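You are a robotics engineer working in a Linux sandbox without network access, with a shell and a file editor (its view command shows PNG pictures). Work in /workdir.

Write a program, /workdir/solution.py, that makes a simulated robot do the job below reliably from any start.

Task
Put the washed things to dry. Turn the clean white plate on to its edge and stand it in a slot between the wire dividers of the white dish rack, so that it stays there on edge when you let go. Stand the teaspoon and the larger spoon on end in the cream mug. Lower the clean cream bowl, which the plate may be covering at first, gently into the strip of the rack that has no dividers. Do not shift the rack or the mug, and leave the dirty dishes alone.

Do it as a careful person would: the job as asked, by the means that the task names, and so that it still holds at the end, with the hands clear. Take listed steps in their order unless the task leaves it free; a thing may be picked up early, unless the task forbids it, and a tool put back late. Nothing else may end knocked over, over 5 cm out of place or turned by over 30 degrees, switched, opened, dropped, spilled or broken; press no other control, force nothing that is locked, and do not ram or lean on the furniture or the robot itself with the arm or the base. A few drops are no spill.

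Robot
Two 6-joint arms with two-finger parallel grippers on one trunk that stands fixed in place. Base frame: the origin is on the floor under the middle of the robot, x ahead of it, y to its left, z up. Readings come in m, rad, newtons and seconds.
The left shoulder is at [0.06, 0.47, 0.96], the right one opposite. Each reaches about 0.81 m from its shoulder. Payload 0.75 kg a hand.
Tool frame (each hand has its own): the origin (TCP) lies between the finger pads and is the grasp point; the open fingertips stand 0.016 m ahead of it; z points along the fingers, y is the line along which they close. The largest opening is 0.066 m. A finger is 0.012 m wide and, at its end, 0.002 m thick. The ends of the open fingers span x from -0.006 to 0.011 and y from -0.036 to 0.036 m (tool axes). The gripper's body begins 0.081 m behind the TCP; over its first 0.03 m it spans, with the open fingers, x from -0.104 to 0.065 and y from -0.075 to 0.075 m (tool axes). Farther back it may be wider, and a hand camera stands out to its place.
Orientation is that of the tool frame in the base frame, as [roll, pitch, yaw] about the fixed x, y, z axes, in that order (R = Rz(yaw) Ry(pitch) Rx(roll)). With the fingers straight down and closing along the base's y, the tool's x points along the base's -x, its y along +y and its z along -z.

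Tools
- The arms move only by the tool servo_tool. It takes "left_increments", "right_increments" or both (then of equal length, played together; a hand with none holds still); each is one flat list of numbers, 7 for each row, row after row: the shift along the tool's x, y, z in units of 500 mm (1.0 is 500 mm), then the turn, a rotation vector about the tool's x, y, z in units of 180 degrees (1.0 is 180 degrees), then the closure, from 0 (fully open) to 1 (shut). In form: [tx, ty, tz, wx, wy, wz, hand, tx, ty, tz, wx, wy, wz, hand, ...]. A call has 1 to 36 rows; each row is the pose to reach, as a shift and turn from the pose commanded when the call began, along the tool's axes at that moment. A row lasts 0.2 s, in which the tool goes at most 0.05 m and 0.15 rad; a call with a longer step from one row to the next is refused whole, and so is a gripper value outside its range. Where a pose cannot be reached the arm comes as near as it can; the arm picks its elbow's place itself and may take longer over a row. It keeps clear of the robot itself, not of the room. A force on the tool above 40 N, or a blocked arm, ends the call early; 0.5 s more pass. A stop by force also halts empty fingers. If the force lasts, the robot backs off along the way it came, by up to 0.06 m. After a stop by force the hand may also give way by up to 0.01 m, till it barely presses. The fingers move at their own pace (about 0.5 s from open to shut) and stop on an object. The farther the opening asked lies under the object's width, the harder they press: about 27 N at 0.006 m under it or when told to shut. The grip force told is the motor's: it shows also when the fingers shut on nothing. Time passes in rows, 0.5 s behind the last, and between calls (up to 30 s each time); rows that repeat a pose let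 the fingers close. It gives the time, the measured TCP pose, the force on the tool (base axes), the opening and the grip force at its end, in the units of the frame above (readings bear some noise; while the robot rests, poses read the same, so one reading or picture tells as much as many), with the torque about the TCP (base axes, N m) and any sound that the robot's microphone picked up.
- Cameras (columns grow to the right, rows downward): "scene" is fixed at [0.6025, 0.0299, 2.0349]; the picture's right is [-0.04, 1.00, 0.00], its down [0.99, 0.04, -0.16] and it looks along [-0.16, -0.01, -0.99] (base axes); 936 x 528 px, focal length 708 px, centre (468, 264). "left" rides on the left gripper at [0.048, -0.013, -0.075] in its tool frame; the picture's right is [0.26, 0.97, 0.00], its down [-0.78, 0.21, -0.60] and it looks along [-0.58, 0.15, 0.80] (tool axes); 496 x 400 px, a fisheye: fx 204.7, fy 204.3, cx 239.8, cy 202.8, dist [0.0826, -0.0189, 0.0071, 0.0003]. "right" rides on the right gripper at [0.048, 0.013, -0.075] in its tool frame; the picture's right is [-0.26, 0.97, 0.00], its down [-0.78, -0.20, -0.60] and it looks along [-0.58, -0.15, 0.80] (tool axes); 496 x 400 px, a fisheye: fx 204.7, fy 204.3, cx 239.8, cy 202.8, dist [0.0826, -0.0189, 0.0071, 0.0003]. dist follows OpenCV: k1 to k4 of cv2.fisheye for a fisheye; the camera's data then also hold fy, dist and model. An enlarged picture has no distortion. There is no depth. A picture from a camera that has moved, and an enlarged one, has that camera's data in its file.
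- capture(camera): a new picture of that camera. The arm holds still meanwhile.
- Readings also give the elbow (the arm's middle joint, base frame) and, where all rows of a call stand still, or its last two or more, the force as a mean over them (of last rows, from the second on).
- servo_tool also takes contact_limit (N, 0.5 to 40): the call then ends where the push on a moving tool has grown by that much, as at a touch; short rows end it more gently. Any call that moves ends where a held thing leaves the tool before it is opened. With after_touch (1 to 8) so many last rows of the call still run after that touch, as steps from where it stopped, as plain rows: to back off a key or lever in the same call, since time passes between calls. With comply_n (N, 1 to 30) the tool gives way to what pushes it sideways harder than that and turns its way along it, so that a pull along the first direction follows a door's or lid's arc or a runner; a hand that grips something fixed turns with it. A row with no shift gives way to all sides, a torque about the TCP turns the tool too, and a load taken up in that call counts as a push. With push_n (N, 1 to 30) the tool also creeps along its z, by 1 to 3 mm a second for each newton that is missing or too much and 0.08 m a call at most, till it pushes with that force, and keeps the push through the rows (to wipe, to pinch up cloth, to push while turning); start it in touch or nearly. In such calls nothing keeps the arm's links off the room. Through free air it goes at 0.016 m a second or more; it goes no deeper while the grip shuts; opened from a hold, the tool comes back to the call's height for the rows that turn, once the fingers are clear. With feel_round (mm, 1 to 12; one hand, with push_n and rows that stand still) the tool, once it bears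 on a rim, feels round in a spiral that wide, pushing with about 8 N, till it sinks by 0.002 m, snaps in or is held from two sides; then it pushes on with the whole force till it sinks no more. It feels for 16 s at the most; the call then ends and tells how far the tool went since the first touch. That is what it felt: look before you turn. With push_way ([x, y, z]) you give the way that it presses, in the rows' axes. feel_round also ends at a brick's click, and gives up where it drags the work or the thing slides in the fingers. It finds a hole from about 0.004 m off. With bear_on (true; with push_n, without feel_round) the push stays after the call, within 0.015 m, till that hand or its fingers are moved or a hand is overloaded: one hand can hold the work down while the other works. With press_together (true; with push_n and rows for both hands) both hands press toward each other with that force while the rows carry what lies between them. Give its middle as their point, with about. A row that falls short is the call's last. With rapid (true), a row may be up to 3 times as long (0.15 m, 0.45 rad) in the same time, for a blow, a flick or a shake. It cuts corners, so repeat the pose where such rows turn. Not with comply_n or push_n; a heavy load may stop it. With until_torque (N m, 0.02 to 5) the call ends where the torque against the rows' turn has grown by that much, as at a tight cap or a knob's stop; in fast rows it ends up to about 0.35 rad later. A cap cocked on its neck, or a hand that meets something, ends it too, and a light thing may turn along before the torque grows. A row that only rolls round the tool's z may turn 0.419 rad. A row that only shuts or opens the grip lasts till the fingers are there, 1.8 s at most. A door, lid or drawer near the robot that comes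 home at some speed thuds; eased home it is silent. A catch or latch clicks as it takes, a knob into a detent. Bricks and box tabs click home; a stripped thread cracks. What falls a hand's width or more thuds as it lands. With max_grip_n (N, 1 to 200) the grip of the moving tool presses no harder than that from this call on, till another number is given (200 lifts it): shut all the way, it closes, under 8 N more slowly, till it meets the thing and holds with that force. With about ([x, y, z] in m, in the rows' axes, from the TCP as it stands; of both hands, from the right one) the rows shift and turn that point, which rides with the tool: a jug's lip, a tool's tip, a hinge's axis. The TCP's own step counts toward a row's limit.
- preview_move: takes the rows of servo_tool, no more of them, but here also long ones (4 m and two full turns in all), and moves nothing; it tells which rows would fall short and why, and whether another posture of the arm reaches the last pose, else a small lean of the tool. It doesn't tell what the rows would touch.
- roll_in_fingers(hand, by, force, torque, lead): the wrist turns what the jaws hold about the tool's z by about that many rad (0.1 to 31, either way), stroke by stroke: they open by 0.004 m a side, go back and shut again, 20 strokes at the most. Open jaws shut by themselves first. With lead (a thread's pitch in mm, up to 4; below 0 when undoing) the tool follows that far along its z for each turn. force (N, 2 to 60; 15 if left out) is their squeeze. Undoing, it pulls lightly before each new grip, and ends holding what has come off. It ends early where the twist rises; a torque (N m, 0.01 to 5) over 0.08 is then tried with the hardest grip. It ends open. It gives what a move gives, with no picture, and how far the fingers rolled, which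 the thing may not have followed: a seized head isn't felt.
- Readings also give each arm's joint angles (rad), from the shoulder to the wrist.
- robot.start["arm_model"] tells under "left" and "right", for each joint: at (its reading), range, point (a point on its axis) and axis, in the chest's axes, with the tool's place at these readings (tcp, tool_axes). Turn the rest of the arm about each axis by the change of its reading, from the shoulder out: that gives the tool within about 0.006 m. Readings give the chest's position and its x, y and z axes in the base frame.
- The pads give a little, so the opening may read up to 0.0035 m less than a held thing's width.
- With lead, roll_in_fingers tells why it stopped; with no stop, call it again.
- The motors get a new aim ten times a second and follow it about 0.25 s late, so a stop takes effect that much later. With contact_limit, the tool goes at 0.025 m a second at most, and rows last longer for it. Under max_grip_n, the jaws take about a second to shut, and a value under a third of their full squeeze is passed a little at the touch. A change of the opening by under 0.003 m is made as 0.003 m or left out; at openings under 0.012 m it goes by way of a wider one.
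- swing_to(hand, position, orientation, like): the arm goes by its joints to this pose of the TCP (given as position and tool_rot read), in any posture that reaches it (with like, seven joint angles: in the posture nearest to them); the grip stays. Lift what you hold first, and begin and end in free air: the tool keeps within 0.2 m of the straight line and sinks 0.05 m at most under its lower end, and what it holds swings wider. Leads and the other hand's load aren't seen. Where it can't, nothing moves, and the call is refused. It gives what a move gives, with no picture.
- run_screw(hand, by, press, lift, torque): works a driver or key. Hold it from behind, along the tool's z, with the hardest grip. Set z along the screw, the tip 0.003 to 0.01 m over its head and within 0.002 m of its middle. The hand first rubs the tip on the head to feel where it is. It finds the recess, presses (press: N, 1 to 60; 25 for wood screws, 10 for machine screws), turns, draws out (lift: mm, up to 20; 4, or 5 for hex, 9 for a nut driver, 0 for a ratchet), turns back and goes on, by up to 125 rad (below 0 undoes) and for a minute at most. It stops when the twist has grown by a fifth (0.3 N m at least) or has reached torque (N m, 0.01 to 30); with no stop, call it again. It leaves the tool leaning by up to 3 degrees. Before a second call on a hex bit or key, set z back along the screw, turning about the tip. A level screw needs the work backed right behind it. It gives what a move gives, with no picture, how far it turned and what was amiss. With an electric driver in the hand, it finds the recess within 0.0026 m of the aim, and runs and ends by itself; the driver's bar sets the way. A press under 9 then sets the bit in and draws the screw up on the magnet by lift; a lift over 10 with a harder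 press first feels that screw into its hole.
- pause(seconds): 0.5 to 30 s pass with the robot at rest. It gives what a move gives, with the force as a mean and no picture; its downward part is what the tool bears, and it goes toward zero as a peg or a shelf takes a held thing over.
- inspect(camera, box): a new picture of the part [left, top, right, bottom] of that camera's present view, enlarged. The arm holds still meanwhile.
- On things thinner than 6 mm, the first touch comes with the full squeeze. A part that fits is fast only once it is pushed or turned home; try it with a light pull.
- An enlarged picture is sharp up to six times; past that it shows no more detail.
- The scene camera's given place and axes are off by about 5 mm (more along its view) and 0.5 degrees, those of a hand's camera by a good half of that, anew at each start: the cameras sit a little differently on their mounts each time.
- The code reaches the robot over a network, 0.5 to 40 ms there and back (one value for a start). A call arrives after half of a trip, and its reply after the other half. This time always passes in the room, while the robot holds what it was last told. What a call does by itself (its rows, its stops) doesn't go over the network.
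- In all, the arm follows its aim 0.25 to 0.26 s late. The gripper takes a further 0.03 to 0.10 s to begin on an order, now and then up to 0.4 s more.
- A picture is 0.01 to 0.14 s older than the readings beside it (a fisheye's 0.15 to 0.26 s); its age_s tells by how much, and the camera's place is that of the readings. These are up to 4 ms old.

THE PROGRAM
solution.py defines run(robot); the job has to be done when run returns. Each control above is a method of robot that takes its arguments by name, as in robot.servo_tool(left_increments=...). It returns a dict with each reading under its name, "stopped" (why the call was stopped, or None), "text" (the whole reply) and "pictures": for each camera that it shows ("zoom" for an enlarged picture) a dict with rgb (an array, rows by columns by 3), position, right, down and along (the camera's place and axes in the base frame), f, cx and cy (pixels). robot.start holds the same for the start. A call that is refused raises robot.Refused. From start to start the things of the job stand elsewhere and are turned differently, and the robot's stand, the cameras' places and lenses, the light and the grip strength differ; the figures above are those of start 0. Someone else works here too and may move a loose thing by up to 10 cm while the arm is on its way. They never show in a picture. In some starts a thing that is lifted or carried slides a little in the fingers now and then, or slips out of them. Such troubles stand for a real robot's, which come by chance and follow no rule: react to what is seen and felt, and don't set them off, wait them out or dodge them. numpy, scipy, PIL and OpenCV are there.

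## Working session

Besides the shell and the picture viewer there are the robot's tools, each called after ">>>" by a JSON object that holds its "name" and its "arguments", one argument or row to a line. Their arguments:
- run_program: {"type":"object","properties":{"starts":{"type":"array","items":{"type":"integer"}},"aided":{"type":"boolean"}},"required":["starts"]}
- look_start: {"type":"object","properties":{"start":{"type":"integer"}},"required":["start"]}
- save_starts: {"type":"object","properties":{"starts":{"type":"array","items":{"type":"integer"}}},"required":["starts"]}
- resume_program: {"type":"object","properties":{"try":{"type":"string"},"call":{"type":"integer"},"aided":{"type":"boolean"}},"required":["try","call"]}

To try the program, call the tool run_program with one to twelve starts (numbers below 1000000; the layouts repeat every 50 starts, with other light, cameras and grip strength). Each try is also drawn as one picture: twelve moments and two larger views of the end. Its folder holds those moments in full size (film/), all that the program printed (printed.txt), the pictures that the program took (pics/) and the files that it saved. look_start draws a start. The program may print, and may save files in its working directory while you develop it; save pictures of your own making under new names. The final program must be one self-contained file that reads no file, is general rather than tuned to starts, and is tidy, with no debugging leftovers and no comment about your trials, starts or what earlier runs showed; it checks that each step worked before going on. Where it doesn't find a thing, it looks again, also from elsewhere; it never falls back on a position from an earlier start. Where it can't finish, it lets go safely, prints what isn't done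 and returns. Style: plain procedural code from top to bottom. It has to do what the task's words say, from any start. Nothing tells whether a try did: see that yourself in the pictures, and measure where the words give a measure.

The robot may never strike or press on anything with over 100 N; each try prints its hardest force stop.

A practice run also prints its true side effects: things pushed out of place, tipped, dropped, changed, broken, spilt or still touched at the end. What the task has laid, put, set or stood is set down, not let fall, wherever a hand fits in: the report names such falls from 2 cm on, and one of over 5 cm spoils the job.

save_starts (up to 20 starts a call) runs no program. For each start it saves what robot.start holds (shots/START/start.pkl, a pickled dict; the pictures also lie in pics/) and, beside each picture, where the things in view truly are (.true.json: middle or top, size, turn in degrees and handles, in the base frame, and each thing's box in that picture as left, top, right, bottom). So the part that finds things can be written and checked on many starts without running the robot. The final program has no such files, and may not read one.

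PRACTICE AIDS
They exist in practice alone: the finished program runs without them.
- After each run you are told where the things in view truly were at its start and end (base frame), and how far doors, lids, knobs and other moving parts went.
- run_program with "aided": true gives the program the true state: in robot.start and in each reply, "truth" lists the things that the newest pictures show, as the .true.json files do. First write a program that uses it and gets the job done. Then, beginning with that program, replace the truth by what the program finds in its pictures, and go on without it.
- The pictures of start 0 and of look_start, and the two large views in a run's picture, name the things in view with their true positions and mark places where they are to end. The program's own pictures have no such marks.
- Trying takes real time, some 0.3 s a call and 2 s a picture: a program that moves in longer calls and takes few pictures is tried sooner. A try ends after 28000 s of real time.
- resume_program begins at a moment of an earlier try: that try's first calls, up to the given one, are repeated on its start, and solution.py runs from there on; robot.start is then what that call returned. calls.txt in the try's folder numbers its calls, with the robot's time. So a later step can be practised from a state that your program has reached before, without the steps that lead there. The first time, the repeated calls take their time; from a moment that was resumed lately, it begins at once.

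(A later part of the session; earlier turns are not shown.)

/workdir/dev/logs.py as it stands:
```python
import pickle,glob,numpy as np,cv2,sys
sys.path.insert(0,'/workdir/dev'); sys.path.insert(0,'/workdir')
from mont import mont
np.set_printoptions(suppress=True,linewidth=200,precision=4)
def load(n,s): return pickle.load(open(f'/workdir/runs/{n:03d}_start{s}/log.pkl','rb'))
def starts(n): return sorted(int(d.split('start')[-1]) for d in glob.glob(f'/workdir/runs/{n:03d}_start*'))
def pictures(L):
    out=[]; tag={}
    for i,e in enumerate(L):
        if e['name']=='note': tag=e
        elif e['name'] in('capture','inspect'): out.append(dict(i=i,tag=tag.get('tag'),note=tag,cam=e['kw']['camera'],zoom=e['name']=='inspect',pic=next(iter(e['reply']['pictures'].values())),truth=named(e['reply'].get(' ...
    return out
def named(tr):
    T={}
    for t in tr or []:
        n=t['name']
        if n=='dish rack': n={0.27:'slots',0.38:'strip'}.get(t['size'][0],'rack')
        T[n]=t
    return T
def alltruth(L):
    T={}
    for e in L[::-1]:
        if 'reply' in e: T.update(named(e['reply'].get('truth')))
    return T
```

```bash
cd /workdir && cat src/4_find.py
```

```text
# ---------------------------------------------------------------------------------- finding

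# The heights at which a thing's frame is looked for, and the score from which it counts as seen.
HEIGHTS = {"plate": (COUNTER + 0.082, COUNTER + 0.02), "bowl": (COUNTER + 0.068,)}
SEEN = {"plate": 0.55, "bowl": 0.48, "mug": 0.45, "teaspoon": 0.34, "spoon": 0.37}
# How far a held thing may slide along and twist about the tool's axes, and then its own x.
SLIP = {"plate": (1e-4, 1e-4, 0.012, 0.2, 0.8, 0.04, 1e-4, 1e-4),
        "bowl": (0.01, 0.002, 0.012, 0.25, 0.5, 0.05, 1e-4, 1e-4),
        **dict.fromkeys(SPOON_SCALE, (0.005, 0.002, 0.008, 0.03, 1.5, 0.08, 0.035, 0.5))}
# Where a hand's camera looks at its side of the counter: ahead, outward and its two slants.
STATIONS = [(-0.1, 0.35, 0.25, 0), (-0.06, 0.35, 0.4, 0.45), (0.02, 0.35, 0.25, 0), (-0.06, 0.33, 0.4, -0.4),
            (-0.1, 0.5, 0.3, 0), (0.04, 0.48, 0.25, 0.2), (0.02, 0.28, 0.15, -0.2)]
STAR = np.vstack([np.eye(3), -np.eye(3)])


def calibrate_mount(arm, picture):
    """Where the hand's camera sits on the tool, from the outline of the open fingertips."""
    flip = [1, -arm.outward, 1]
    near = [(.012, .042, -.002), (.0086, .033, .016), (-.0018, .033, .016), (-.0024, .0325, -.009)]
    far = [(.012, -.0419, -.0045), (.0083, -.033, .016), (-.0019, -.033, .016), (-.0066, -.0337, -.002)]
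    tips = np.vstack([strokes(pair, 0.002) for tip in (near, far) for pair in zip(tip, tip[1:])]) * flip
    view = make_view(picture)
    view.image = 40 * np.log(view.image + 10)
    view.pose = np.linalg.inv(arm.read) @ view.pose
    view.pose[:3, 3] = np.array([0.0482, 0.0128, -0.0747]) * flip
    offset, _ = fit(partial(likeness, [view], [tips], 0.8), lambda step: shift(*step), [0.008, 0.008, 0.012], 6000)
    return np.linalg.inv(offset) @ view.pose


def enlarge(robot, camera, pose, points):
    """An enlarged view of what lies between these points, from a camera whose pose may be given."""
    whole = make_view(robot.start["pictures"][camera], pose)
    pixels = pixels_of(whole, points)
    size = np.array(whole.image.shape[1::-1])
    low = np.clip([pixels.real.min(), pixels.imag.min()], 0, size - 60)
    high = np.clip([pixels.real.max(), pixels.imag.max()], low + 60, size)
    reply = robot.inspect(camera=camera, box=[int(edge) for edge in (*low, *high)])
    return make_view(reply["pictures"]["zoom"], pose)


def snapshot(arm):
    return make_view(arm.robot.capture(camera=arm.side)["pictures"][arm.side], true_pose(arm) @ arm.mount)


def close_up(arm, centre, radius):
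    """A view through the hand's camera, enlarged round a point."""
    return enlarge(arm.robot, arm.side, true_pose(arm) @ arm.mount, centre + radius * STAR)


def scene_view(world, centre, radius):
    """A view through the scene camera, enlarged round a point."""
    return enlarge(world.robot, "scene", world.fixed_camera, centre + radius * STAR)


def settled(rack):
    """The rack's pose as seen from afar, set right by the fact that it stands on the counter.

    It stands level, or with a foot or two over the counter's edge and at most one foot in the air.
    """
    if length(rack[Z, :2]) < 1.7 * DEG:
        return shift(*rack[:2, 3], COUNTER) @ turn(Z, np.arctan2(rack[Y, X], rack[X, X]))
    return shift(z=COUNTER - np.sort(carry(rack, RACK_FEET)[:, Z])[-2]) @ rack


def fit_rack(view, guess, blur, reach):
    return fit(partial(likeness, [view], OUTLINES["rack"], blur), lambda step: nudge(guess, step.T),
               [reach] * 3 + [4 * reach] * 3, 4000, 100)


def rack_guesses(view, middle, reach):
    """Likely poses of the rack, standing level or tipped over the counter's front edge."""
    guesses = []
    for roll, pitch in ((0, 0), (2.5, -4), (-2.5, -4)):
        tipping = shift(*middle) @ turn(X, roll * DEG) @ turn(Y, pitch * DEG) @ shift(*-middle)
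        askew = make_view(view.picture, np.linalg.inv(tipping) @ view.pose)
        guesses += [tipping @ guess for guess in scan(askew, "rack", COUNTER, middle, reach)]
    return guesses + [guess @ turn(Z, np.pi) for guess in guesses[::4]]


def find_rack(world):
    """Looks for the rack with the scene camera, first between the arms and then all round."""
    for reach in (0.3, 0.45):
        corners = world.middle + [(x, y, z) for x in (-reach, reach) for y in (-0.1 - reach, 0.1 + reach)
                                  for z in (0, 0.13)]
        view = enlarge(world.robot, "scene", None, corners)
        guesses = rack_guesses(view, world.middle, reach) + [world.things.get("rack", shift(*world.middle))]
        pose, score = max((fit_rack(view, guess, 2, 0.03) for guess in guesses), key=lambda found: found[1])
        if score > 0.3:
            view = enlarge(world.robot, "scene", None, carry(pose, 1.1 * BALLS["rack"][:, :3]))
            pose = fit_rack(view, pose, 1.5, 0.012)[0]
            world.things["rack"] = settled(pose)
            offset = (world.things["rack"] - pose) @ [0, 0, 0.08, 1]
            world.fixed_camera = shift(*offset[:3]) @ view.pose
            return
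        for arm in world.arms:
            stand_by(world, arm)
    raise Trouble("the rack is not to be seen")


def stand_by(world, arm):
    """Takes a hand up and out of the way, to its own side."""
    look_over(world, arm, world.middle + [-0.04, 0.42 * arm.outward, 0], 0.4, (0.25, 0))


def glance(world, arm, reach=0.018, swing=0.045):
    """The hand camera's whole view. If that shows the rack, the arm's readings are corrected by it."""
    view, hand, rack = snapshot(arm), true_pose(arm), world.things["rack"]
    seen, score = fit(partial(likeness, [view], OUTLINES["rack"], 1.5),
                      lambda step: hand @ np.linalg.inv(nudge(hand, step.T)) @ rack,
                      [reach] * 3 + [swing] * 3, 12000, 100)
    view.shows_rack = score > (0.3 if arm.holds else 0.4)  # Shut fingers and their load hide much of it.
    if view.shows_rack:
        learn_error(arm, rack @ np.linalg.inv(seen) @ hand)
        view.pose = true_pose(arm) @ arm.mount
    return view


def orient(world, arm):
    """Finds the error of an arm's readings from a view of the whole rack."""
    for ahead, outward in ((-0.05, 0.08), (-0.08, 0.14), (-0.02, 0.11)):
        look_over(world, arm, world.things["rack"][:3, 3] + [ahead, outward * arm.outward, 0.03], 0.4, (0.25, 0))
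        if glance(world, arm, 0.028, 0.12).shows_rack:
            return stand_by(world, arm)
    raise Trouble(f"the {arm.side} camera does not show the rack")


def refine(score, name, guess, reach, rise=0.002):
    """The best scoring pose near a guess, at the same tilt, and its score."""
    spread = [reach, reach, rise if name in HEIGHTS else 1e-4, 8 * reach if name in SPOON_SCALE else 1e-4]
    tries = int(2e6 * reach * (2 * reach + 5 * rise))
    return fit(score, lambda step: shift(*step[:3]) @ guess @ turn(Z, step[3]), spread, tries, 25)


def locate_dish(views, name, guess):
    """The pose near a guess, at whatever tilt, on which several views agree best, and its score."""
    def score(poses):  # Seen on edge, a rim fits any straight line.
        return np.mean([agreement(view, OUTLINES[name][0], poses, 3) * np.minimum(4 * openness(view, poses), 1)
                        for view in views], 0)

    return fit(score, lambda step: shift(*step[:3]) @ guess @ turn(X, step[3]) @ turn(Y, step[4]),
               [0.03, 0.03, 0.025, 0.45, 0.45], 20000, 100)


def locate_spoon(views, name, mug):
    """The pose of a spoon that leans in the mug on which several views agree best, and its score."""
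    handle = OUTLINES[name][0]
    along = handle[:, 0, X] / SPOON_SCALE[name]
    parts = [handle[along < -0.06], handle[(along >= -0.06) & (along < -0.015)]]

    def leaning(step):
        spin, skew, lean, roll, rise = step
        on_rim = mug @ turn(Z, spin) @ shift(0.031, 0, 0.095) @ turn(Z, skew)
        return on_rim @ shift(-0.083 * np.tan(0.5 + lean), 0, rise - 0.081) @ on_end(name, 0.5 + lean, roll)

    def score(poses):  # Lines in the background fit some parts in some views, so the worse half counts.
        scores = [agreement(view, part, poses, 1.5) for view in views for part in parts]
        return np.sort(scores, 0)[:len(views)].mean(0)

    return fit(score, leaning, [4, 0.6, 0.25, 2.5, 0.008], 40000, 100)


def recognise(world, views, name, middle, unsure):
    """The pose of a thing on which two of the views agree best, or None. It mustn't lie in sure things."""
    def is_free(pose):
        return crowding(world, world.arms[0], pose, BALLS[name], -0.001, ("counter", "room", *unsure)) == 0

    for view in views:
        mark_bare_counter(world, view)
    scores = [partial(spoon_likeness, view, name) if name in SPOON_SCALE else
              partial(likeness, [view], OUTLINES[name], 1.2) for view in views]
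    guesses = [refine(score, name, guess, 0.008) for view, score in zip(views, scores)
               for height in HEIGHTS.get(name, [COUNTER]) for guess in scan(view, name, height, middle, 0.3)]
    guesses.sort(key=lambda guess: -guess[1])
    best, least = None, SEEN[name]
    for pose, value in guesses:
        if value > least and is_free(pose):
            fits = [refine(score, name, pose, 0.008) for score in scores]
            value = np.sort([value for _, value in fits])[-2:].mean()
            if value > least:
                best, least, best_fits = pose, value, fits
    if best is None and name in HEIGHTS:
        askew = [locate_dish(views, name, pose) for pose, _ in guesses[:6]]
        return max((found for found in askew if found[1] > 0.35 and is_free(found[0])),
                   key=lambda found: found[1], default=[None])[0]
    if best is not None and name == "mug":
        spins = turn(Z, np.arange(0, 360, 3) * DEG)
        votes = sum(value * agreement(view, MUG_HANDLE, pose @ spins) for view, (pose, value) in zip(views, best_fits))
        return best @ spins[votes.argmax()]
    return best


def find(world, arm, name):
    """Looks for a thing, and for its neighbours, from ever more places."""
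    names = ("plate", "bowl") if name in HEIGHTS else ("mug", "spoon", "teaspoon")
    names = [other for other in names if other == name or other not in (*world.placed, arm.holds)]
    views = world.survey = []
    for ahead, outward, *slant in STATIONS:
        target = world.middle + [ahead, outward * arm.outward, 0.01]
        look_over(world, arm, target, 0.4, (slant[0], -arm.outward * slant[1]))
        glance(world, arm)
        views.append(close_up(arm, target + [0.04, 0, 0], 0.21))
        if len(views) in (3, 5, 7):
            unsure = {*names, *world.placed}
            for other in names:
                pose = recognise(world, views, other, world.middle + [0, 0.4 * arm.outward, 0], unsure)
                if pose is not None:
                    world.things[other] = pose
                    unsure.remove(other)
            if name not in unsure and "mug" not in unsure:
                world.known |= set(names) - unsure
                if name in HEIGHTS:
                    world.left_limit = world.things[name][Y, 3] + 0.19
                return
    raise Trouble(f"the {name if name in unsure else 'mug'} is not to be seen")


def sight(world, view, name, reach):
    """Tells if a view from nearby shows a thing within reach of where it was, and notes where exactly."""
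    rise = reach if name == "plate" else 0.002  # Only the plate is neared from the side, which shows its height.
    pose, score = refine(partial(likeness, [view], OUTLINES[name], 1.0), name, world.things[name], reach, rise)
    if score < (0.5 + 14 * reach) * SEEN[name]:  # A wider search finds better chance matches.
        return False
    world.things[name] = pose
    return True


def fit_grip(name, hand, grip, width, pairs, own, reach):
    """The hand's pose and the grip that best explain two outside cameras' views and the hand's own."""
    outline, pads = OUTLINES[name], hand @ shift(z=0.01)
    spread = np.r_[[reach] * 3, SLIP[name]]
    if name in SPOON_SCALE:
        spread[-1] = 0.5 if width > 0.003 else 2  # A handle that has rolled lies flat between the pads.
        pairs = [(change_in(old, new, hand), change_in(new, old, hand)) for old, new in pairs]
    else:
        pairs = [[difference_of(view, *pair) for view in pair] for pair in pairs]

    def poses_for(step):
        held = pads @ nudge(np.eye(4), step[3:9].T) @ shift(z=-0.01) @ grip
        held = held @ shift(step[9], 0, 0.007) @ turn(X, step[10]) @ shift(z=-0.007)
        return np.array([held, shift(*step[:3]) @ held])

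    def score(poses):
        if name in SPOON_SCALE:  # A camera whose view is blocked has no say.
            outside = sum(excess(cover(pair, name, poses[1])) for pair in pairs)
            return outside / 2 + 0.3 * agreement(own, outline[0], poses[0], 1.5)
        outside = sum(likeness(pair, outline, 3 if name == "plate" else 1.5, poses[1]) for pair in pairs)
        return (outside + likeness([own], outline, 1.5, poses[0])) / 3

    (held, seen), value = fit(score, poses_for, spread, 12000, 150, 0.1 if name in SPOON_SCALE else 0.03)
    return seen @ np.linalg.inv(held) @ hand, np.linalg.inv(hand) @ held, value


def measure_grip(world, arm, helper, reach):
    """Finds how the held thing has slid or twisted between the pads, and where it truly hangs.

    Two cameras see it before and after a short move; the difference hides the background.
    """
    start = true_pose(arm)
    centre = (start @ arm.grip)[:3, 3] + [0, 0, 0.01]
    before = close_up(helper, centre, 0.14), scene_view(world, centre, 0.14)
    across = np.cross(centre - true_pose(helper)[:3, 3], [0, 0, 1])
    aside = shift(*np.outer(across / length(across), [0.04, -0.04])[:2], 0.02) @ start
    cost = crowding(world, arm, aside, outer_balls(arm), 0.04) + posture_cost(world, arm, [aside])
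    slide(arm, aside[cost.argmin()])
    after = close_up(helper, centre, 0.14), scene_view(world, centre, 0.14)
    hand = true_pose(arm)
    for view in before:
        view.pose = hand @ np.linalg.inv(start) @ view.pose
    own = snapshot(arm) if arm.holds == "plate" else close_up(arm, (hand @ arm.grip)[:3, 3], 0.1)
    hand, grip, score = fit_grip(arm.holds, hand, arm.first_grip, arm.width, list(zip(before, after)), own, reach)
    if score > 0.2:
        arm.grip = grip
        learn_error(arm, hand)
    return score > 0.2
```

```bash
cd /workdir && cat src/5_job.py; cat dev/diag.py; cat dev/build.py
```

```text
# ---------------------------------------------------------------------------------- the job

def helper_of(world, arm):
    return world.arms[arm is world.arms[0]]


def pinches(arm):
    return arm.opening == 0 and 0.0008 < arm.width < 0.016


def shortfall(arm, goal):
    return goal[:3, 3] - true_pose(arm)[:3, 3]


def pick(world, arm, name, may_detour):
    """Takes a thing and lifts it. Gives the spot on which it has to be laid first, if any."""
    for _ in range(3):
        (choice, spot), expected = plan_grip(world, arm, name, may_detour), world.things[name]
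        arm.opening = WIDEST
        travel(world, arm, way_to_grip(name, expected, choice)[0])
        if not sight(world, glance(world, arm), name, 0.018):
            raise Trouble(f"the {name} is not where it was")
        if length(difference(world.things[name], expected)[:3]) < 0.012:
            break
    arm.retreat = true_pose(arm)
    set_grip(arm, OPENING[name])
    slide(arm, way_to_grip(name, world.things[name], choice)[1])
    if not sight(world, snapshot(arm), name, 0.008):
        raise Trouble(f"the {name} has been moved")
    way = way_to_grip(name, world.things[name], choice)
    if name in SPOON_SCALE:
        creep(arm, [way[2] @ shift(z=-0.012), way[2], shift(z=-0.008) @ way[2]], 2, 14)
    else:
        creep(arm, [way[2] @ shift(z=-0.015), way[2]], 4, 4)
    if length(shortfall(arm, way[2])) > 0.014:
        raise Trouble(f"the hand was held up on its way to the {name}")
    set_grip(arm, 0)
    if not pinches(arm) or name in SPOON_SCALE and arm.width < 0.003:
        raise Trouble(f"the fingers did not get a good hold of the {name}")
    arm.holds, arm.retreat = name, way[4]
    arm.grip = arm.first_grip = np.linalg.inv(grip_on(name, choice))
    if name == "plate" and "bowl" not in world.known and world.things[name][Z, 3] > COUNTER + 0.06:
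        world.things["bowl"] = shift(z=-0.014) @ world.things[name]  # That is what it has been lying on.
    creep(arm, way[3:4], 7)
    slide(arm, way[4])
    arm.retreat = None
    return spot


def watch(world, helper, centre):
    """Brings the free hand's camera to bear on a point, from its own side. Tells if it sees the rack."""
    look_over(world, helper, centre, 0.5, (RANDOM.uniform(0.2, 0.4), -helper.outward))
    return glance(world, helper).shows_rack


def line_up(world, arm, name):
    """Brings the held thing over its place, checks how it hangs, and gives the way down."""
    helper = helper_of(world, arm)
    if name in SPOON_SCALE:
        look_over(world, arm, world.things["mug"][:3, 3] + [0, 0, 0.095], 0.26, (0.5, 0))
        if not sight(world, glance(world, arm), "mug", 0.018):
            find(world, arm, "mug")
    for _ in range(4):
        choice, cost = choose(partial(rest_cost, world, arm, name, arm.grip), REST_RANGE[name])
        if cost > 0.1:
            raise Trouble(f"there is no room to put the {name} in")
        way = way_to_rest(world, name, choice)
        travel(world, arm, way[0] @ np.linalg.inv(arm.grip))
        shown = watch(world, helper, way[0][:3, 3]), glance(world, arm).shows_rack
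        if not any(shown) and name in HEIGHTS:
            stand_by(world, helper)
            stand_by(world, arm)
            find_rack(world)
            raise Trouble("the rack was not seen in its place")
        measured = measure_grip(world, arm, helper, 0.005 if all(shown) else 0.015)
        if measured and rest_cost(world, arm, name, arm.grip, choice) < cost + 0.006:
            return way
        stand_by(world, helper)
    raise Trouble(f"the {name} could not be lined up")


def let_go(world, arm):
    """Opens the fingers round what has been set down, and draws them back."""
    name, hand = arm.holds, true_pose(arm)
    way = shift(z=[0.035, 0.07]) @ hand if name == "bowl" else hand @ shift(z=[-0.035, -0.07])
    arm.holds, arm.retreat, world.things[name] = None, way[1], hand @ arm.grip
    set_grip(arm, OPENING[name])
    creep(arm, way[:1], 7)
    slide(arm, way[1], 0.012)
    arm.retreat = None


def put(world, arm, name):
    """Sets the held thing down in its place."""
    tools = line_up(world, arm, name) @ np.linalg.inv(arm.grip)
    arm.retreat = tools[0]
    beyond = [] if name in SPOON_SCALE else [shift(z=-0.006) @ tools[-1]]
    creep(arm, [*tools, *beyond], 4, 15)
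    if length(shortfall(arm, tools[-1])) > 0.018:
        raise Trouble(f"the {name} did not go right down")
    let_go(world, arm)


def is_in_rack(world, arm, name):
    """Looks at a dish that has been set down, with both hands' cameras."""
    for each in world.arms:
        stand_by(world, each)
    find_rack(world)  # It may have rocked under the load.
    helper, centre = helper_of(world, arm), world.things[name][:3, 3]
    look_over(world, arm, centre, 0.33, (RANDOM.uniform(0.2, 0.4), -0.5 * arm.outward))
    watch(world, helper, centre)
    glance(world, arm)
    pose, score = locate_dish([close_up(camera, centre, 0.12) for camera in (arm, helper)], name, world.things[name])
    if score < 0.2:
        return False
    world.things[name] = pose
    world.known.add(name)
    inside = np.linalg.inv(world.things["rack"]) @ pose
    across, along, height = inside[:3, 3]
    if name == "plate":
        return abs(inside[Y, Z]) > 0.9 and height < 0.14 and DIVIDERS[0] - 0.01 < along < DIVIDERS[-1] + 0.01
    return inside[Z, Z] > 0.9 and height < 0.11 and across < -0.05


def is_in_mug(world, arm, name):
    """Looks from three sides for a spoon's handle that leans on the mug's rim."""
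    mug, views = world.things["mug"], []
    centre = mug[:3, 3] + [0, 0, 0.115]
    for ahead, outward in ((0.1, 0.7), (0.7, 0.1), (0.1, -0.3)):
        look_over(world, arm, centre, 0.28, (ahead + RANDOM.uniform(-0.1, 0.1), -outward * arm.outward))
        view = close_up(arm, centre, 0.11)
        seen, _ = fit(partial(likeness, [view], OUTLINES["mug"], 1.2), lambda step: shift(*step) @ mug, [0.025] * 3, 12000)
        view.pose = mug @ np.linalg.inv(seen) @ view.pose
        views.append(view)
    pose, score = locate_spoon(views, name, mug)
    if score > 0.32:
        world.things[name] = pose
    return score > 0.32


def is_in_place(world, arm, name):
    return is_in_rack(world, arm, name) if name in HEIGHTS else is_in_mug(world, arm, name)


def is_by_its_place(world, name):
    """Tells if a thing was last known to be in or over the rack or the mug."""
    place = "rack" if name in HEIGHTS else "mug"
    if not {name, place} <= set(world.things):
        return False
    x, y, _ = (np.linalg.inv(world.things[place]) @ world.things[name])[:3, 3]
    return abs(x) < 0.15 and abs(y) < 0.2 if place == "rack" else np.hypot(x, y) < 0.06


def back_off(world, arm, name):
    """After trouble, takes the hand back out."""
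    if arm.holds and not pinches(arm):
        arm.holds, world.things[name] = None, true_pose(arm) @ arm.grip
    if not arm.holds:
        set_grip(arm, OPENING[name])
    if arm.retreat is not None:
        goal, arm.retreat = arm.retreat, None
        slide(arm, goal, 0.012)


def set_down(world, arm, spot):
    """Lays the held thing on a spot of the counter, or back where it was taken from."""
    tool = spot @ np.linalg.inv(arm.grip)
    travel(world, arm, shift(z=0.07) @ tool)
    arm.retreat = shift(z=0.07) @ tool
    creep(arm, [shift(z=0.02) @ tool, shift(z=-0.004) @ tool], 3, 10)
    let_go(world, arm)


def attempt(step, world, *arguments):
    """Runs a step and gives what it gives, or None after trouble."""
    try:
        return step(world, *arguments)
    except (Trouble, world.robot.Refused) as trouble:
        print("Trouble:", trouble)
        return None


def move_to_place(world, arm, name):
    """One go at a thing, from wherever the last one ended. Tells if the thing is in its place."""
    stand_by(world, helper_of(world, arm))
    if not arm.holds:
        if is_by_its_place(world, name):
            if is_in_place(world, arm, name):
                return True
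            stand_by(world, helper_of(world, arm))
        if name not in world.known:
            find(world, arm, name)
        spot = pick(world, arm, name, True)
        if spot is not None:
            set_down(world, arm, spot)
            pick(world, arm, name, False)
    put(world, arm, name)
    return is_in_place(world, arm, name)


def put_to_dry(world, arm, name):
    """Has several goes at a thing. If it won't go in from one grip, it is put back and taken anew."""
    for go in range(1, 10):
        if arm.holds not in (None, name):
            return
        if attempt(move_to_place, world, arm, name):
            world.placed.append(name)
            return
        world.known.discard(name)
        attempt(back_off, world, arm, name)
        if arm.holds and go % 3 == 0:
            attempt(set_down, world, arm, world.things[name])
            attempt(back_off, world, arm, name)


def make_arm(robot, side, outward):
    arm = SimpleNamespace(robot=robot, side=side, outward=outward, shoulder=np.array([0.06, 0.47 * outward, 0.96]),
                          error=NO_ERROR, opening=WIDEST, holds=None, grip=None, first_grip=None, retreat=None)
    take_reading(arm, robot.start)
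    arm.aim, arm.mount = arm.read, calibrate_mount(arm, robot.start["pictures"][side])
    return arm


def get_bearings(world):
    find_rack(world)
    world.middle = np.r_[world.things["rack"][:2, 3], COUNTER]
    for arm in world.arms:
        orient(world, arm)
    return True


def run(robot):
    left, right = make_arm(robot, "left", 1), make_arm(robot, "right", -1)
    world = SimpleNamespace(robot=robot, arms=[left, right], things={}, known=set(), placed=[], survey=[],
                            middle=np.array([0.42, 0, COUNTER]), left_limit=0.58)
    steps = [(left, "plate"), (right, "teaspoon"), (right, "spoon"), (left, "bowl")]
    if any(attempt(get_bearings, world) for _ in range(2)):
        for arm, name in steps:
            put_to_dry(world, arm, name)
    for arm in world.arms:
        attempt(stand_by, world, arm)
    undone = [name for _, name in steps if name not in world.placed]
    print("Not put to dry: " + ", ".join(undone) if undone else "All four things are put to dry.")


# ---- dev wrapper
import sys; sys.path.insert(0,'/workdir/dev')
import hook, logs
np.set_printoptions(suppress=True,linewidth=200)
W=[]; NM={'plate':'side plate','bowl':'cereal bowl'}
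def _chain(n=3):
    f=sys._getframe(2); out=[]
    while f and len(out)<n:
        k=f.f_code.co_name
        if k not in('g','attempt','<listcomp>','<genexpr>','<lambda>') and k[0]!='_': out.append(k)
        f=f.f_back
    return '<'.join(out)
def _wrap(name,after=None,before=None):
    f=globals()[name]
    def g(*a,**k):
        b=before(*a) if before else None; r=f(*a,**k)
        if after: after(r,b,*a)
        return r
    globals()[name]=g
def _t(): return '%d'%(len(hook.LOG))
def _pic(arm):
    hook.note(_chain(4).split('<',0)[0],read=arm.read,hand=true_pose(arm),error=arm.error.copy(),mount=arm.mount,holds=arm.holds,grip=arm.grip,things=dict(W[0].things)); return hook.LOG[-1]
def _truth(name):
    for e in hook.LOG[::-1][:12]:
        t=logs.named(e.get('reply',{}).get('truth')).get(NM.get(name,name))
        if t: return t
def _fix():
    for e in hook.LOG[::-1]:
        s=logs.named(e.get('reply',{}).get('truth')).get('strip')
        if s:
            r=W[0].things['rack']; return shift(*s['top'][:2],.9)@turn(Z,(s['yaw']+90)*DEG)@shift(.083)@np.linalg.inv(shift(*r[:2,3],.9)@turn(Z,np.arctan2(r[1,0],r[0,0])))
def _err(name,P):
    t=_truth(name); F=_fix()
    if not t or F is None or 'centre' not in t: return ''
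    c=(F@P@{'plate':shift(z=-.01),'bowl':shift(z=-.034),'spoon':shift(z=.009),'teaspoon':shift(z=.007),'mug':shift(.019,0,.0475)}[name])[:3,3]
    return 'err %s'%((c-t['centre'])*1000).round().astype(int)
SC=[0]
_wrap('fit',lambda r,b,*a:SC.__setitem__(0,r[1]))
_wrap('find_rack',lambda r,b,w:print(_t(),'rack %.2f'%SC[0],w.things['rack'][:3,3].round(3),(w.things['rack'][2,:2]/DEG).round(1)),lambda w:W.append(w))
def _g(r,b,w,arm,*a):
    b['hand0']=b['hand']; b['hand']=true_pose(arm); d=difference(b['hand'],b['hand0']); b['score']=SC[0]
    print(_t(),'  glance',arm.side[0],b['tag'].split('<')[0],'%.2f'%SC[0],*(['%.0fmm %.1fdeg'%(length(d[:3])*1000,length(d[3:])/DEG)] if r.shows_rack else []))
_wrap('glance',_g,lambda w,arm,*a:_pic(arm))
_snapshot=snapshot
def snapshot(arm):
    if _chain(1)!='glance': _pic(arm)
    return _snapshot(arm)
_wrap('close_up',None,lambda arm,*a:_pic(arm))
_refine=refine; RF=[]
def refine(*a):
    o=_refine(*a); RF.append(o); return o
def _rec(P,b,w,views,name,mid,uns):
    near=lambda p:P is not None and length(difference(p,P)[:2])<.02 and (name not in SPOON_SCALE or abs(difference(p,P)[5])<.3)
    print(_t(),' recognise',name,len(views),'best %.2f other %.2f'%(max([s for p,s in RF if near(p)]+[0]),max([s for p,s in RF if not near(p)]+[0])),*([P[:3,3].round(3),'tilt %.0f'%(np.arccos(min(1,P[2,2]))/DEG),_err(name,P)] if P is not None else ['NONE']),*(['askew %.2f'%max(LD)] if LD else []))
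LD=[]; _wrap('locate_dish',lambda r,*a:LD.append(r[1]))
_wrap('recognise',_rec,lambda *a:(RF.clear(),LD.clear()))
_wrap('sight',lambda r,b,w,v,n,_:print(_t(),' sight',n,'%.2f'%RF[-1][1],r,(difference(w.things[n],b)[:3]*1000).round(),'%.0fdeg'%(length(difference(w.things[n],b)[3:])/DEG),_err(n,w.things[n])),lambda w,v,n,_:w.things[n])
_wrap('choose',lambda r,b,cost,*rg:print(_t(),'choose %.3f'%r[1],r[0].round(2)))
def _m(r,b,w,arm,h,reach):
    d=difference(arm.grip@np.linalg.inv(b[0]),np.eye(4)); print(_t(),' grip',arm.holds,'%.2f'%SC[0],(d[:3]*1000).round(),(d[3:]/DEG).round(),'hand',(difference(true_pose(arm),FG[0])[:3]*1000).round(),_err(arm.holds,true_pose(arm)@arm.grip))
_wrap('measure_grip',_m,lambda w,arm,h,r:(arm.grip,))
FG=[0]
def _fg(name,hand,grip,width,pairs,own,reach):
    FG[0]=hand; hook.note('fit_grip',thing=name,hand_pose=hand,grip=grip,pairs=[[(v.picture,v.pose) for v in p] for p in pairs],own=(own.picture,own.pose),reach=reach,width=width,true=_truth(name),rack=W[0].things['rack'])
_wrap('fit_grip',None,_fg)
_wrap('shortfall',lambda r,b,*a:print(_t(),' short',_chain(1),(r*1000).round(),'w',a[0].width))
def _p(r,b,w,arm,n):
    t=_truth(n) or {}; print(_t(),'IN PLACE' if r else 'NOT IN PLACE',n,'%.2f'%SC[0],_err(n,w.things[n]),'true',t.get('centre'),t.get('tilt'))
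_wrap('is_in_place',_p)
def _ls(r,b,views,name,mug):
    hook.note('locate_spoon',thing=name,views=[(v.picture,v.pose) for v in views],mug=mug,true=_truth(name),rack=W[0].things['rack'])
    if name=='teaspoon': k=SC[0]; print(_t(),' aslarge %.2f'%_locate_spoon(views,'spoon',mug)[1]); SC[0]=k
_locate_spoon=locate_spoon; _wrap('locate_spoon',_ls)
_take=take_reading
def take_reading(arm,reply):
    _take(arm,reply)
    if arm.holds and hook.LOG[-1]['name']=='servo_tool': hook.LOG[-1]['held']=(arm.holds,true_pose(arm),arm.grip,_chain(5))
_main=run
def _run(robot):
    try: _main(robot)
    finally: hook.note('fix',fix=_fix())
run=hook.wrap(_run)
import sys,importlib.util
ORDER=['1_base','0_shapes','2_plan','2b_moves','3_see','4_find','5_job']
import os
def source(): return ''.join(open(f'/workdir/src/{n}.py').read() for n in ORDER if os.path.exists(f'/workdir/src/{n}.py'))
def module():
    open('/tmp/prog.py','w').write(source()); sp=importlib.util.spec_from_file_location('prog','/tmp/prog.py'); m=importlib.util.module_from_spec(sp); sp.loader.exec_module(m); return m
if __name__=='__main__':
    open('/workdir/solution.py','w').write(source()+''.join(open(f'/workdir/dev/{n}.py').read() for n in sys.argv[1:]))
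```

```bash
cd /workdir && python3 dev/sum.py 28 29 all | cut -c1-170 | tail -90; cat dev/sum.py | head -40
```

```text
== 29
3 rack 0.87 [0.491 0.01 0.9 ] [0. 0.]
31 recognise plate 3 best 0.78 other 0.31 [0.553 0.389 0.982] tilt 0 err [1 0 0]
31 recognise bowl 3 best 0.00 other 0.26 NONE askew 0.36
31 choose 0.013 [0.46 0.34 0.17 0. 0. 8.39 0.74 0.21 0. -0.99]
36 sight plate 0.73 True [5. 3. 4.] 0deg err [6 2 4]
40 sight plate 0.68 True [2. -0. 0.] 0deg err [8 2 4]
49 short pick [1. -0. -1.] w 0.036
60 choose 0.012 [8.29 0.73 0.21 0. -0.33]
79 grip plate 0.47 [0. -0. 4.] [-0. -2. -0.] hand [1. 4. -1.] err [2 2 -3]
112 short put [1. 0. 3.] w 0.004
127 rack 0.83 [0.492 0.008 0.9 ] [0. 0.]
137 IN PLACE plate 0.37 err [1 9 -2] true [0.554, 0.145, 1.02] 81
155 recognise mug 3 best 0.72 other 0.36 [0.6 -0.408 0.9 ] tilt 0 err [1 0 1]
155 recognise spoon 3 best 0.53 other 0.39 [0.404 -0.335 0.9 ] tilt 0 err [6 0 0]
155 recognise teaspoon 3 best 0.63 other 0.41 [0.462 -0.31 0.9 ] tilt 0 err [2 0 0]
155 choose 0.008 [-0.04 -0. -0.15 -0. -0.02 0.34 1.3 0.02 0. 0. ]
155 choose 0.011 [-0.03 0.08 0.09 -0. 0.12 -0.02 -0.13 1.79]
159 sight teaspoon 0.37 True [-6. 1. -0.] 0deg err [-5 1 0]
163 sight teaspoon 0.37 True [2. -1. -0.] 1deg err [-3 -1 0]
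180 short pick [0. -1. 0.] w 0.0227
~180 Trouble: the right arm stopped in row 1 (right hand): the held thing left the tool; the commanded pose is now the measured one
212 recognise mug 3 best 0.72 other 0.42 [0.599 -0.409 0.9 ] tilt 0 err [0 -1 1]
212 recognise spoon 3 best 0.49 other 0.37 [0.404 -0.333 0.9 ] tilt 0 err [6 2 0]
212 recognise teaspoon 3 best 0.56 other 0.44 [0.504 -0.315 0.9 ] tilt 0 err [1 0 0]
212 choose 0.003 [-0.03 0.02 -0.23 -0. -0.71 0.43 -0.71 -0.02 0.01 0. ]
216 sight teaspoon 0.46 True [-3. 1. 0.] 0deg err [-2 0 0]
220 sight teaspoon 0.13 False [0. 0. 0.] 0deg err [-29 -89 0]
~220 Trouble: the teaspoon has been moved
241 recognise mug 3 best 0.72 other 0.42 [0.602 -0.408 0.9 ] tilt 0 err [3 0 1]
241 recognise spoon 3 best 0.52 other 0.40 [0.404 -0.333 0.9 ] tilt 0 err [5 2 0]
241 recognise teaspoon 3 best 0.44 other 0.45 [0.533 -0.225 0.9 ] tilt 0 err [3 1 0]
241 choose 0.048 [0. -0.52 0.24 -0.3 -0.93 0.54 1.06 0.65 0.01 0. ]
241 choose 0.035 [0.01 -0.48 -0.3 -0. 1. -0.04 -0.25 -1.99]
245 sight teaspoon 0.27 True [-1. -2. -0.] 3deg err [1 -1 0]
249 sight teaspoon 0.33 True [-3. 0. -0.] 1deg err [-2 -1 0]
267 short pick [-0. 1. -3.] w 0.0218
~267 Trouble: the right arm stopped in row 13 (right hand): the held thing left the tool; the commanded pose is now the measured one
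292 aslarge 0.15
292 IN PLACE teaspoon 0.51 err [-59 -28 59] true [0.648, -0.389, 0.909] 18
293 choose 0.001 [-0.04 0.02 0.08 -0. 0.97 0.42 -0.04 0.45 0. 0. ]
296 sight spoon 0.44 True [-1. -3. 0.] 0deg err [4 -2 0]
300 sight spoon 0.28 True [2. 0. 0.] 0deg err [7 -1 0]
319 short pick [-1. 0. -0.] w 0.0268
332 sight mug 0.50 True [1. 0. 0.] 0deg err [4 0 1]
332 choose 0.000 [0.42 -0.05 0.26 0. 0. ]
350 grip spoon 0.41 [7. 0. 6.] [2. -4. -0.] hand [-3. -4. -4.] err [3 -4 -5]
395 short put [0. 0. 0.] w 0.0101
417 IN PLACE spoon 0.61 err [0 2 1] true [0.638, -0.42, 0.984] 56
436 recognise bowl 3 best 0.66 other 0.28 [0.551 0.387 0.966] tilt 0 err [-3 -3 -2]
436 choose 0.008 [-0.14 0.23 -0.38 0. -0.94 4.28 -1.49 0. 0. 0. ]
440 sight bowl 0.45 True [-2. -1. -2.] 0deg err [-5 -4 -4]
444 sight bowl 0.38 True [-2. -1. -1.] 0deg err [-7 -4 -5]
452 short pick [-0. 0. 1.] w 0.036
463 choose 0.007 [3.92 -1.49 0. 0. 0. ]
480 grip bowl 0.61 [2. 0. 4.] [6. -2. 0.] hand [3. -1. 2.] err [-1 0 -2]
481 choose 0.009 [2.87 -1.53 0. 0. 0. ]
497 grip bowl 0.61 [-2. -0. -3.] [2. 2. -0.] hand [-0. -2. -3.] err [0 0 -2]
549 short put [-1. 1. 2.] w 0.0043
565 rack 0.77 [0.491 0.008 0.9 ] [0. 0.]
576 IN PLACE bowl 0.61 err [1 1 -2] true [0.422, -0.023, 0.962] 7
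~576 All four things are put to dry.
~576 cpu 124 calls 580
"""sum.py run [starts] [-k keywords]: short digest of out.txt"""
import sys,glob,re
n=int(sys.argv[1]); a=[x for x in sys.argv[2:] if x[0].isdigit()]; kw=[x for x in sys.argv[2:] if not x[0].isdigit()] or ['Trouble','PLACE','Not put','Error','File']
for d in sorted(glob.glob(f'/workdir/runs/{n:03d}_start*'),key=lambda d:int(d.split('start')[-1])):
    s=d.split('start')[-1]
    if a and s not in a: continue
    print('==',s); last=''; t=''
    for l in open(d+'/out.txt'):
        l=re.sub(r' +',' ',l.strip()).replace('[ ','[')
        if l[:1].isdigit(): t=l.split()[0]
        if any(k in l for k in kw) or kw==['all'] and 'glance' not in l: print((l if l[:1].isdigit() else '~'+t+' '+l)[:135])
```

```bash
cd /workdir && cat dev/t_stand.py dev/track.py dev/moved.py dev/t_bowl2.py dev/x_tilt.py dev/show.py; ls runs/028_start29 runs/028_start29/film
```

```text
"""t_stand.py "[runs]" [r:s:k:name ...]: replays the spoon check"""
import sys; sys.path.insert(0,'/workdir/dev')
from t_grip import *
def checks(runs):
    for r in runs:
        for s in starts(r):
            L=load(r,s); fix=first_fix(L)
            for k,e in enumerate([e for e in L if e.get('tag')=='locate_spoon']): yield dict(e,r=r,s=s,k=k,fix=fix)
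def run1(c,n):
    V=[make_view(*v) for v in c['views']]; return (*locate_spoon(V,n,c['mug']),V)
def one(c):
    n=c['thing']; P,v,_=run1(c,n); t=c['true']; e=((c['fix']@P@shift(z=.008))[:3,3]-t['centre'])*1e3
    o='%d:%3d:%d %s %.2f %s'%(c['r'],c['s'],c['k'],n[:3],v,e.round().astype(int))
    if n=='teaspoon': o+=' as large %.2f'%run1(c,'spoon')[1]
    return o
if __name__=='__main__':
    C=list(checks(eval(sys.argv[1])))
    if len(sys.argv)>2:
        ims=[]
        for a in sys.argv[2:]:
            *key,n=a.split(':'); c=next(c for c in C if [c['r'],c['s'],c['k']]==list(map(int,key))); P,v,V=run1(c,n); print(a,'%.2f'%v)
            for w in V: k=480/max(w.image.shape[:2]); ims.append(draw(w,OUTLINES[n][:1],P,draw(w,OUTLINES['mug'],c['mug'],k=k,col=(0,255,0)),k))
        mont(ims,'/workdir/view/a.png',3,.8)
    else:
        from multiprocessing import Pool
        for r in Pool(2).map(one,C): print(r,end=' || ' if 'tea' in r else '\n')
"""track.py run start name side i j: width, true pose of a thing where it changes"""
import sys; sys.path.insert(0,'/workdir/dev')
from t_hand import *
r,s,name,side,i,j=sys.argv[1:7]; L=load(int(r),int(s)); last=None; step=float(sys.argv[7]) if len(sys.argv)>7 else .03
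for k in range(int(i),int(j)):
    e=L[k]
    if e['name']!='servo_tool': continue
    R=e['reply']; t=named(R.get('truth')).get(name.replace('_',' '))
    if not t: continue
    w=R[side+'_gripper_width']; c=np.array(t['centre']); key=(w,c,t.get('tilt',0))
    T=np.eye(4); T[:3,3]=R[side+'_position']; T[:3,:3]=Rotation.from_euler('xyz',R[side+'_tool_rot']).as_matrix()
    if last is None or abs(w-last[0])>.0008 or length(c-last[1])>step or abs(key[2]-last[2])>8 or R['stopped']:
        print(k,'w%4.1f'%(w*1e3),'tcp',(T[:3,3]*1e3).round().astype(int),'true',(c*1e3).round().astype(int),'yaw',t['yaw'],'tilt',t.get('tilt'),'inhand',(carry(np.linalg.inv(T),c[None])[0]*1e3).round().astype(int),'STOP' if R['stopped'] else ''); last=key
"""moved.py run [starts]: when the rack or the mug moved"""
import sys; sys.path.insert(0,'/workdir/dev')
from logs import *
import glob
n=int(sys.argv[1])
for s in ([int(x) for x in sys.argv[2:]] or starts(n)):
    L=load(n,s); last={}; held=''; out=[]
    for i,e in enumerate(L):
        if 'held' in e: held=e['held'][0]+':'+e['held'][3].split('<',2)[-1][:18]
        elif e['name']=='servo_tool': held=''
        T=named(e.get('reply',{}).get('truth'))
        for k,key in(('strip','top'),('mug','centre')):
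            if k in T and key in T[k]:
                p=np.array(T[k][key][:2])*1000
                if k not in last: last[k]=p
                if np.linalg.norm(p-last[k])>2.5: out.append('%d %s %s %s'%(i,k,(p-last[k]).round().astype(int),held)); last[k]=p
    print(s,'; '.join(out[:8]))
import subprocess,sys,re,numpy as np
for r in sys.argv[1:]:
    rows={}
    for l in subprocess.run(['python3','dev/insert.py',r,'bowl'],capture_output=True,text=True).stdout.splitlines():
        v=[float(x) for x in re.findall(r'-?\d+\.?\d*',l)]; rows.setdefault(int(v[0]),[]).append(v)
    for s,R in rows.items():
        R=np.array(R); out=[]
        for z in(105,92,83,72,62):
            k=np.argmax(R[:,9]<=z); out.append('%4.0f/%4.0f t%2.0f'%(R[k,2],R[k,7],R[k,5]))
        print(r,'%3d b%4.0f'%(s,R[-1,3]),' | '.join(out),'| end %4.0f z%3.0f t%2.0f'%tuple(R[-1,[2,4,5]]))


# ---- experiment: tilted grips
def _exp(robot):
    global plan_grip, grip_on
    left, right = make_arm(robot, "left", 1), make_arm(robot, "right", -1)
    world = SimpleNamespace(robot=robot, arms=[left, right], things={}, known=set(), placed=[], survey=[], middle=np.array([0.42, 0, COUNTER]), left_limit=0.58)
    get_bearings(world); arm=right; find(world,arm,'teaspoon'); home=world.things['teaspoon']; base=grip_on; V={}
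    def grip_on(name,choice,shut=True):
        tilt=choice[1]; return shift(0,-np.sign(tilt)*V['d']/np.cos(tilt),0)@base(name,choice,shut)
    def plan_grip(world,arm,name,may):
        pose=world.things[name]
        c,v=choose(lambda c:grip_cost(world,arm,name,pose,c)+.3*(abs(abs(c[1])-V['t']*DEG)),[(V['p'],V['p']),(-.6,.6),(-.1,.25),(0,0),EITHER]); V['c']=c
        return c,None
    servo=robot.servo_tool
    k=0
    for rep in range(3):
      for d,slow in((-.004,0),(0,0),(.003,0),(-.004,1),(0,1),(.003,1)):
        V.update(d=d,t=26,p=.012); k+=1
        robot.servo_tool(right_increments=[0,0,0,0,0,0,1-arm.opening/WIDEST],max_grip_n=7 if slow else 200)
        t0=_truth('teaspoon'); ws=[]; sg=globals()['set_grip']
        def spy(a,o):
            sg(a,o)
            if o==0:
                if slow: sg(a,0); sg(a,0); robot.servo_tool(right_increments=[0,0,0,0,0,0,1],max_grip_n=200); sg(a,0)
                ws.append((a.width,_truth('teaspoon')))
        globals()['set_grip']=spy; ok=False
        try:
            try: pick(world,arm,'teaspoon',False); ok=True
            finally: globals()['set_grip']=sg
            w=arm.width; set_down(world,arm,shift(*home[:3,3])@shift(*-world.things['teaspoon'][:3,3])@world.things['teaspoon']); world.things['teaspoon'][2,3]=COUNTER
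        except Trouble as e: print('T',str(e)[:50]); attempt(back_off,world,arm,'teaspoon')
        t=_truth('teaspoon') or {}
        print('TRIAL',k,'d',d,'slow',slow,'tilt %.0f'%(V['c'][1]/DEG),'w',ws and ws[0][0],'roll',ws and ws[0][1] and ws[0][1].get('tilt'),'OK' if ok else 'BAD','end',t.get('tilt'))
        P=world.things['teaspoon']; P=shift(*P[:2,3],COUNTER)@turn(Z,np.arctan2(P[1,0],P[0,0]))
        if t: c=np.linalg.inv(_fix() if _fix() is not None else np.eye(4))@np.r_[t['centre'],1]; a=np.array(t['centre'])-t['handles'][0]; P=shift(*c[:2],COUNTER)@turn(Z,np.arctan2(a[1],a[0]))
        world.things['teaspoon']=P
run=hook.wrap(_exp)
"""show.py run start i1,i2,.. | tag [-raw]: the logged pictures with believed outlines (held thing: as believed next)"""
import sys; sys.path.insert(0,'/workdir/dev')
from t_hand import *
def views(L):
    for p in pictures(L):
        n=p['note']
        if p['cam']=='scene' or 'mount' not in n: continue
        p['view']=make_view(p['pic'],n['hand']@n['mount']); yield p
if __name__=='__main__':
    ims=[];lab=[]; W=640
    for s in sys.argv[2].split(','):
      L=load(int(sys.argv[1]),int(s)); sel=sys.argv[3].split(',')
      for p in views(L):
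        if not any((t==str(p['i'])) if t.isdigit() else t in p['tag'] for t in sel): continue
        n=p['note']; v=p['view']; k=W/max(v.image.shape[:2]); im=cv2.resize(v.picture['rgb'][:,:,::-1].copy(),None,fx=k,fy=k,interpolation=cv2.INTER_CUBIC); th=dict(n['things'])
        nx=next((e for e in L[p['i']:] if e['name']=='note' and 'things' in e and not e['tag'].startswith(p['tag'][:8])),n); th=dict(nx['things']) if '-next' in sys.argv else th
        h=[e for e in L[:p['i']] if e['name']=='servo_tool' and 'held' in e][-1:]; g=next((e for e in L[p['i']:] if 'held' in e),None)
        if h and g and 'line_up' in p['tag']:
            o=[e['hand'] for e in L[L.index(h[0]) if 0 else max(i for i,e in enumerate(L[:p['i']]) if e is h[0]):p['i']] if e['name']=='note' and e.get('holds')]
            th[g['held'][0]]=(o[-1] if o else h[0]['held'][1])@(g if '-next' in sys.argv else h[0])['held'][2]
        if '-raw' not in sys.argv:
          for nm,pose in th.items():
            if nm!='rack' or '-rack' in sys.argv: draw(v,OUTLINES[nm],pose,im,k)
        ims.append(im); lab.append('%s #%d %s %s'%(s,p['i'],p['cam'][0],p['tag'].split('<')[0]))
    ims=ims[:9]; mont(ims,'/workdir/view/a.png',min(3,len(ims)) if len(ims)!=4 else 2,1 if len(ims)<5 else .75,lab)
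runs/028_start29:
calls.txt
film
film.png
log.pkl
out.txt
pics
printed.txt
solution.py

runs/028_start29/film:
00_0s.png
01_28s.png
02_63s.png
03_94s.png
04_118s.png
05_148s.png
06_211s.png
07_265s.png
08_333s.png
09_416s.png
10_553s.png
11_668s.png
```

```bash
cd /workdir && export OMP_NUM_THREADS=1; python3 dev/track.py 28 29 teaspoon right 176 184 0.005; echo; python3 dev/track.py 28 29 teaspoon right 246 272 0.005; sed -n '262,272p' runs/028_start29/calls.txt | cut -c1-200; python3 dev/t_stand.py "[28]" 28:29:0:teaspoon
```

```text
176 w22.3 tcp [ 503 -318  917] true [ 470 -320  907] yaw -180.0 tilt 0 inhand [-34   4   4] 
180 w 7.4 tcp [ 504 -317  917] true [ 470 -319  907] yaw 179.0 tilt 0 inhand [-35   4   4] 
182 w 7.4 tcp [ 504 -317  924] true [ 470 -319  913] yaw 179.0 tilt 0 inhand [-35   4   5] 

246 w22.1 tcp [ 525 -266  941] true [ 540 -235  907] yaw -169.0 tilt 18 inhand [-6 10 47] 
267 w 4.1 tcp [ 529 -250  922] true [ 542 -241  908] yaw -168.0 tilt 16 inhand [-9  0 19] 
270 w 4.1 tcp [ 528 -250  928] true [ 541 -241  914] yaw -168.0 tilt 16 inhand [-8  0 19] 
271 w 4.1 tcp [ 530 -250  934] true [ 543 -240  920] yaw -168.0 tilt 16 inhand [-9  0 19] 
262 391.8 s servo_tool
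263 392.5 s servo_tool
264 393.3 s servo_tool
265 394.0 s servo_tool
266 394.8 s servo_tool
267 395.6 s servo_tool
268 396.3 s servo_tool
269 397.7 s servo_tool
270 398.4 s servo_tool
271 399.2 s servo_tool
272 399.9 s servo_tool
28:29:0:teaspoon 0.49
```

View /workdir/view/a.png

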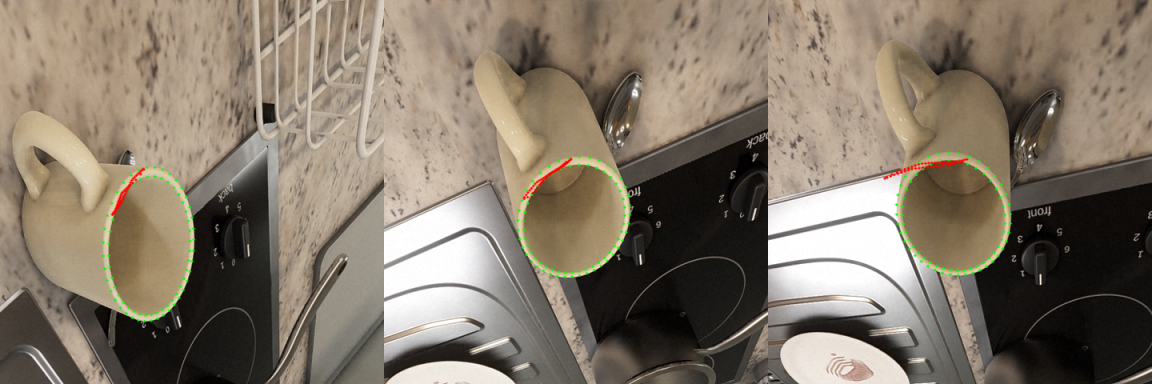

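```bash
cd /workdir && export OMP_NUM_THREADS=1; python3 - <<'E'
import sys; sys.path.insert(0,'dev')
from t_hand import *
L=load(28,29)
for k in range(266,284):
    e=L[k]
    if e['name']=='servo_tool':
        R=e['reply']; t=named(R.get('truth')).get('teaspoon')
        s='right' if 'right_increments' in e['args'] else 'left'
        print(k,s,len(e['args'][s+'_increments'])//7,np.round(R['right_position'],3),R['right_gripper_width'],t and t['centre'],(R['stopped'] or '')[:60],e.get('held',[0,0,0,''])[3])
    else: print(k,e['name'],e.get('tag'))
E
cat dev/slips.py; cat runs/028_start29/printed.txt | tail -12 | cut -c1-300
```

```text
"""true place of the held thing in the hand, call by call (only changes)"""
import sys; sys.path.insert(0,'/workdir/dev')
from show import *
NM={'plate':'side plate','bowl':'cereal bowl','spoon':'spoon','teaspoon':'teaspoon','mug':'mug','rack':'strip'}
for s in starts(int(sys.argv[1])):
    L=load(int(sys.argv[1]),s); fix=[e for e in L if e.get('tag')=='fix'][0]['fix']; last={}; pos={}; done=set()
    for i,e in enumerate(L):
        if 'reply' not in e: continue
        r=e['reply']; T=named(r.get('truth'))
        if r.get('stopped'): print(s,i,r.get('time'),'STOP',r['stopped'][:150])
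        for k in r:
            if 'sound' in k or 'heard' in k or 'thud' in k: print(s,i,r.get('time'),k,r[k])
        if 'held' in e:
            n,hand,grip,by=e['held']; done.add(n)
            if NM[n] in T:
                c=carry(np.linalg.inv(fix@hand),np.array([T[NM[n]]['centre']]))[0]*1000
                if n not in last or length(c-last[n])>float(sys.argv[2]): print(s,i,r.get('time'),n,by,c.round(),'w',r[('right' if 'spoon' in n else 'left')+'_gripper_width']) if n in last else 0; last[n]=c
        for n,t in NM.items():
            if t in T and n not in done:
                c=np.array(T[t].get('centre',T[t].get('top')))
                if n in pos and length(c-pos[n][0])>.003: print(s,i,r.get('time'),'MOVED',n,((c-pos[n][0])*1000).round(),T[t]['yaw']-pos[n][1],'since',pos[n][2],r['left_position'],r['right_position'])
                pos[n]=c,T[t]['yaw'],r.get('time')Traceback (most recent call last):
  File "<stdin>", line 8, in <module>
KeyError: 'args'
```

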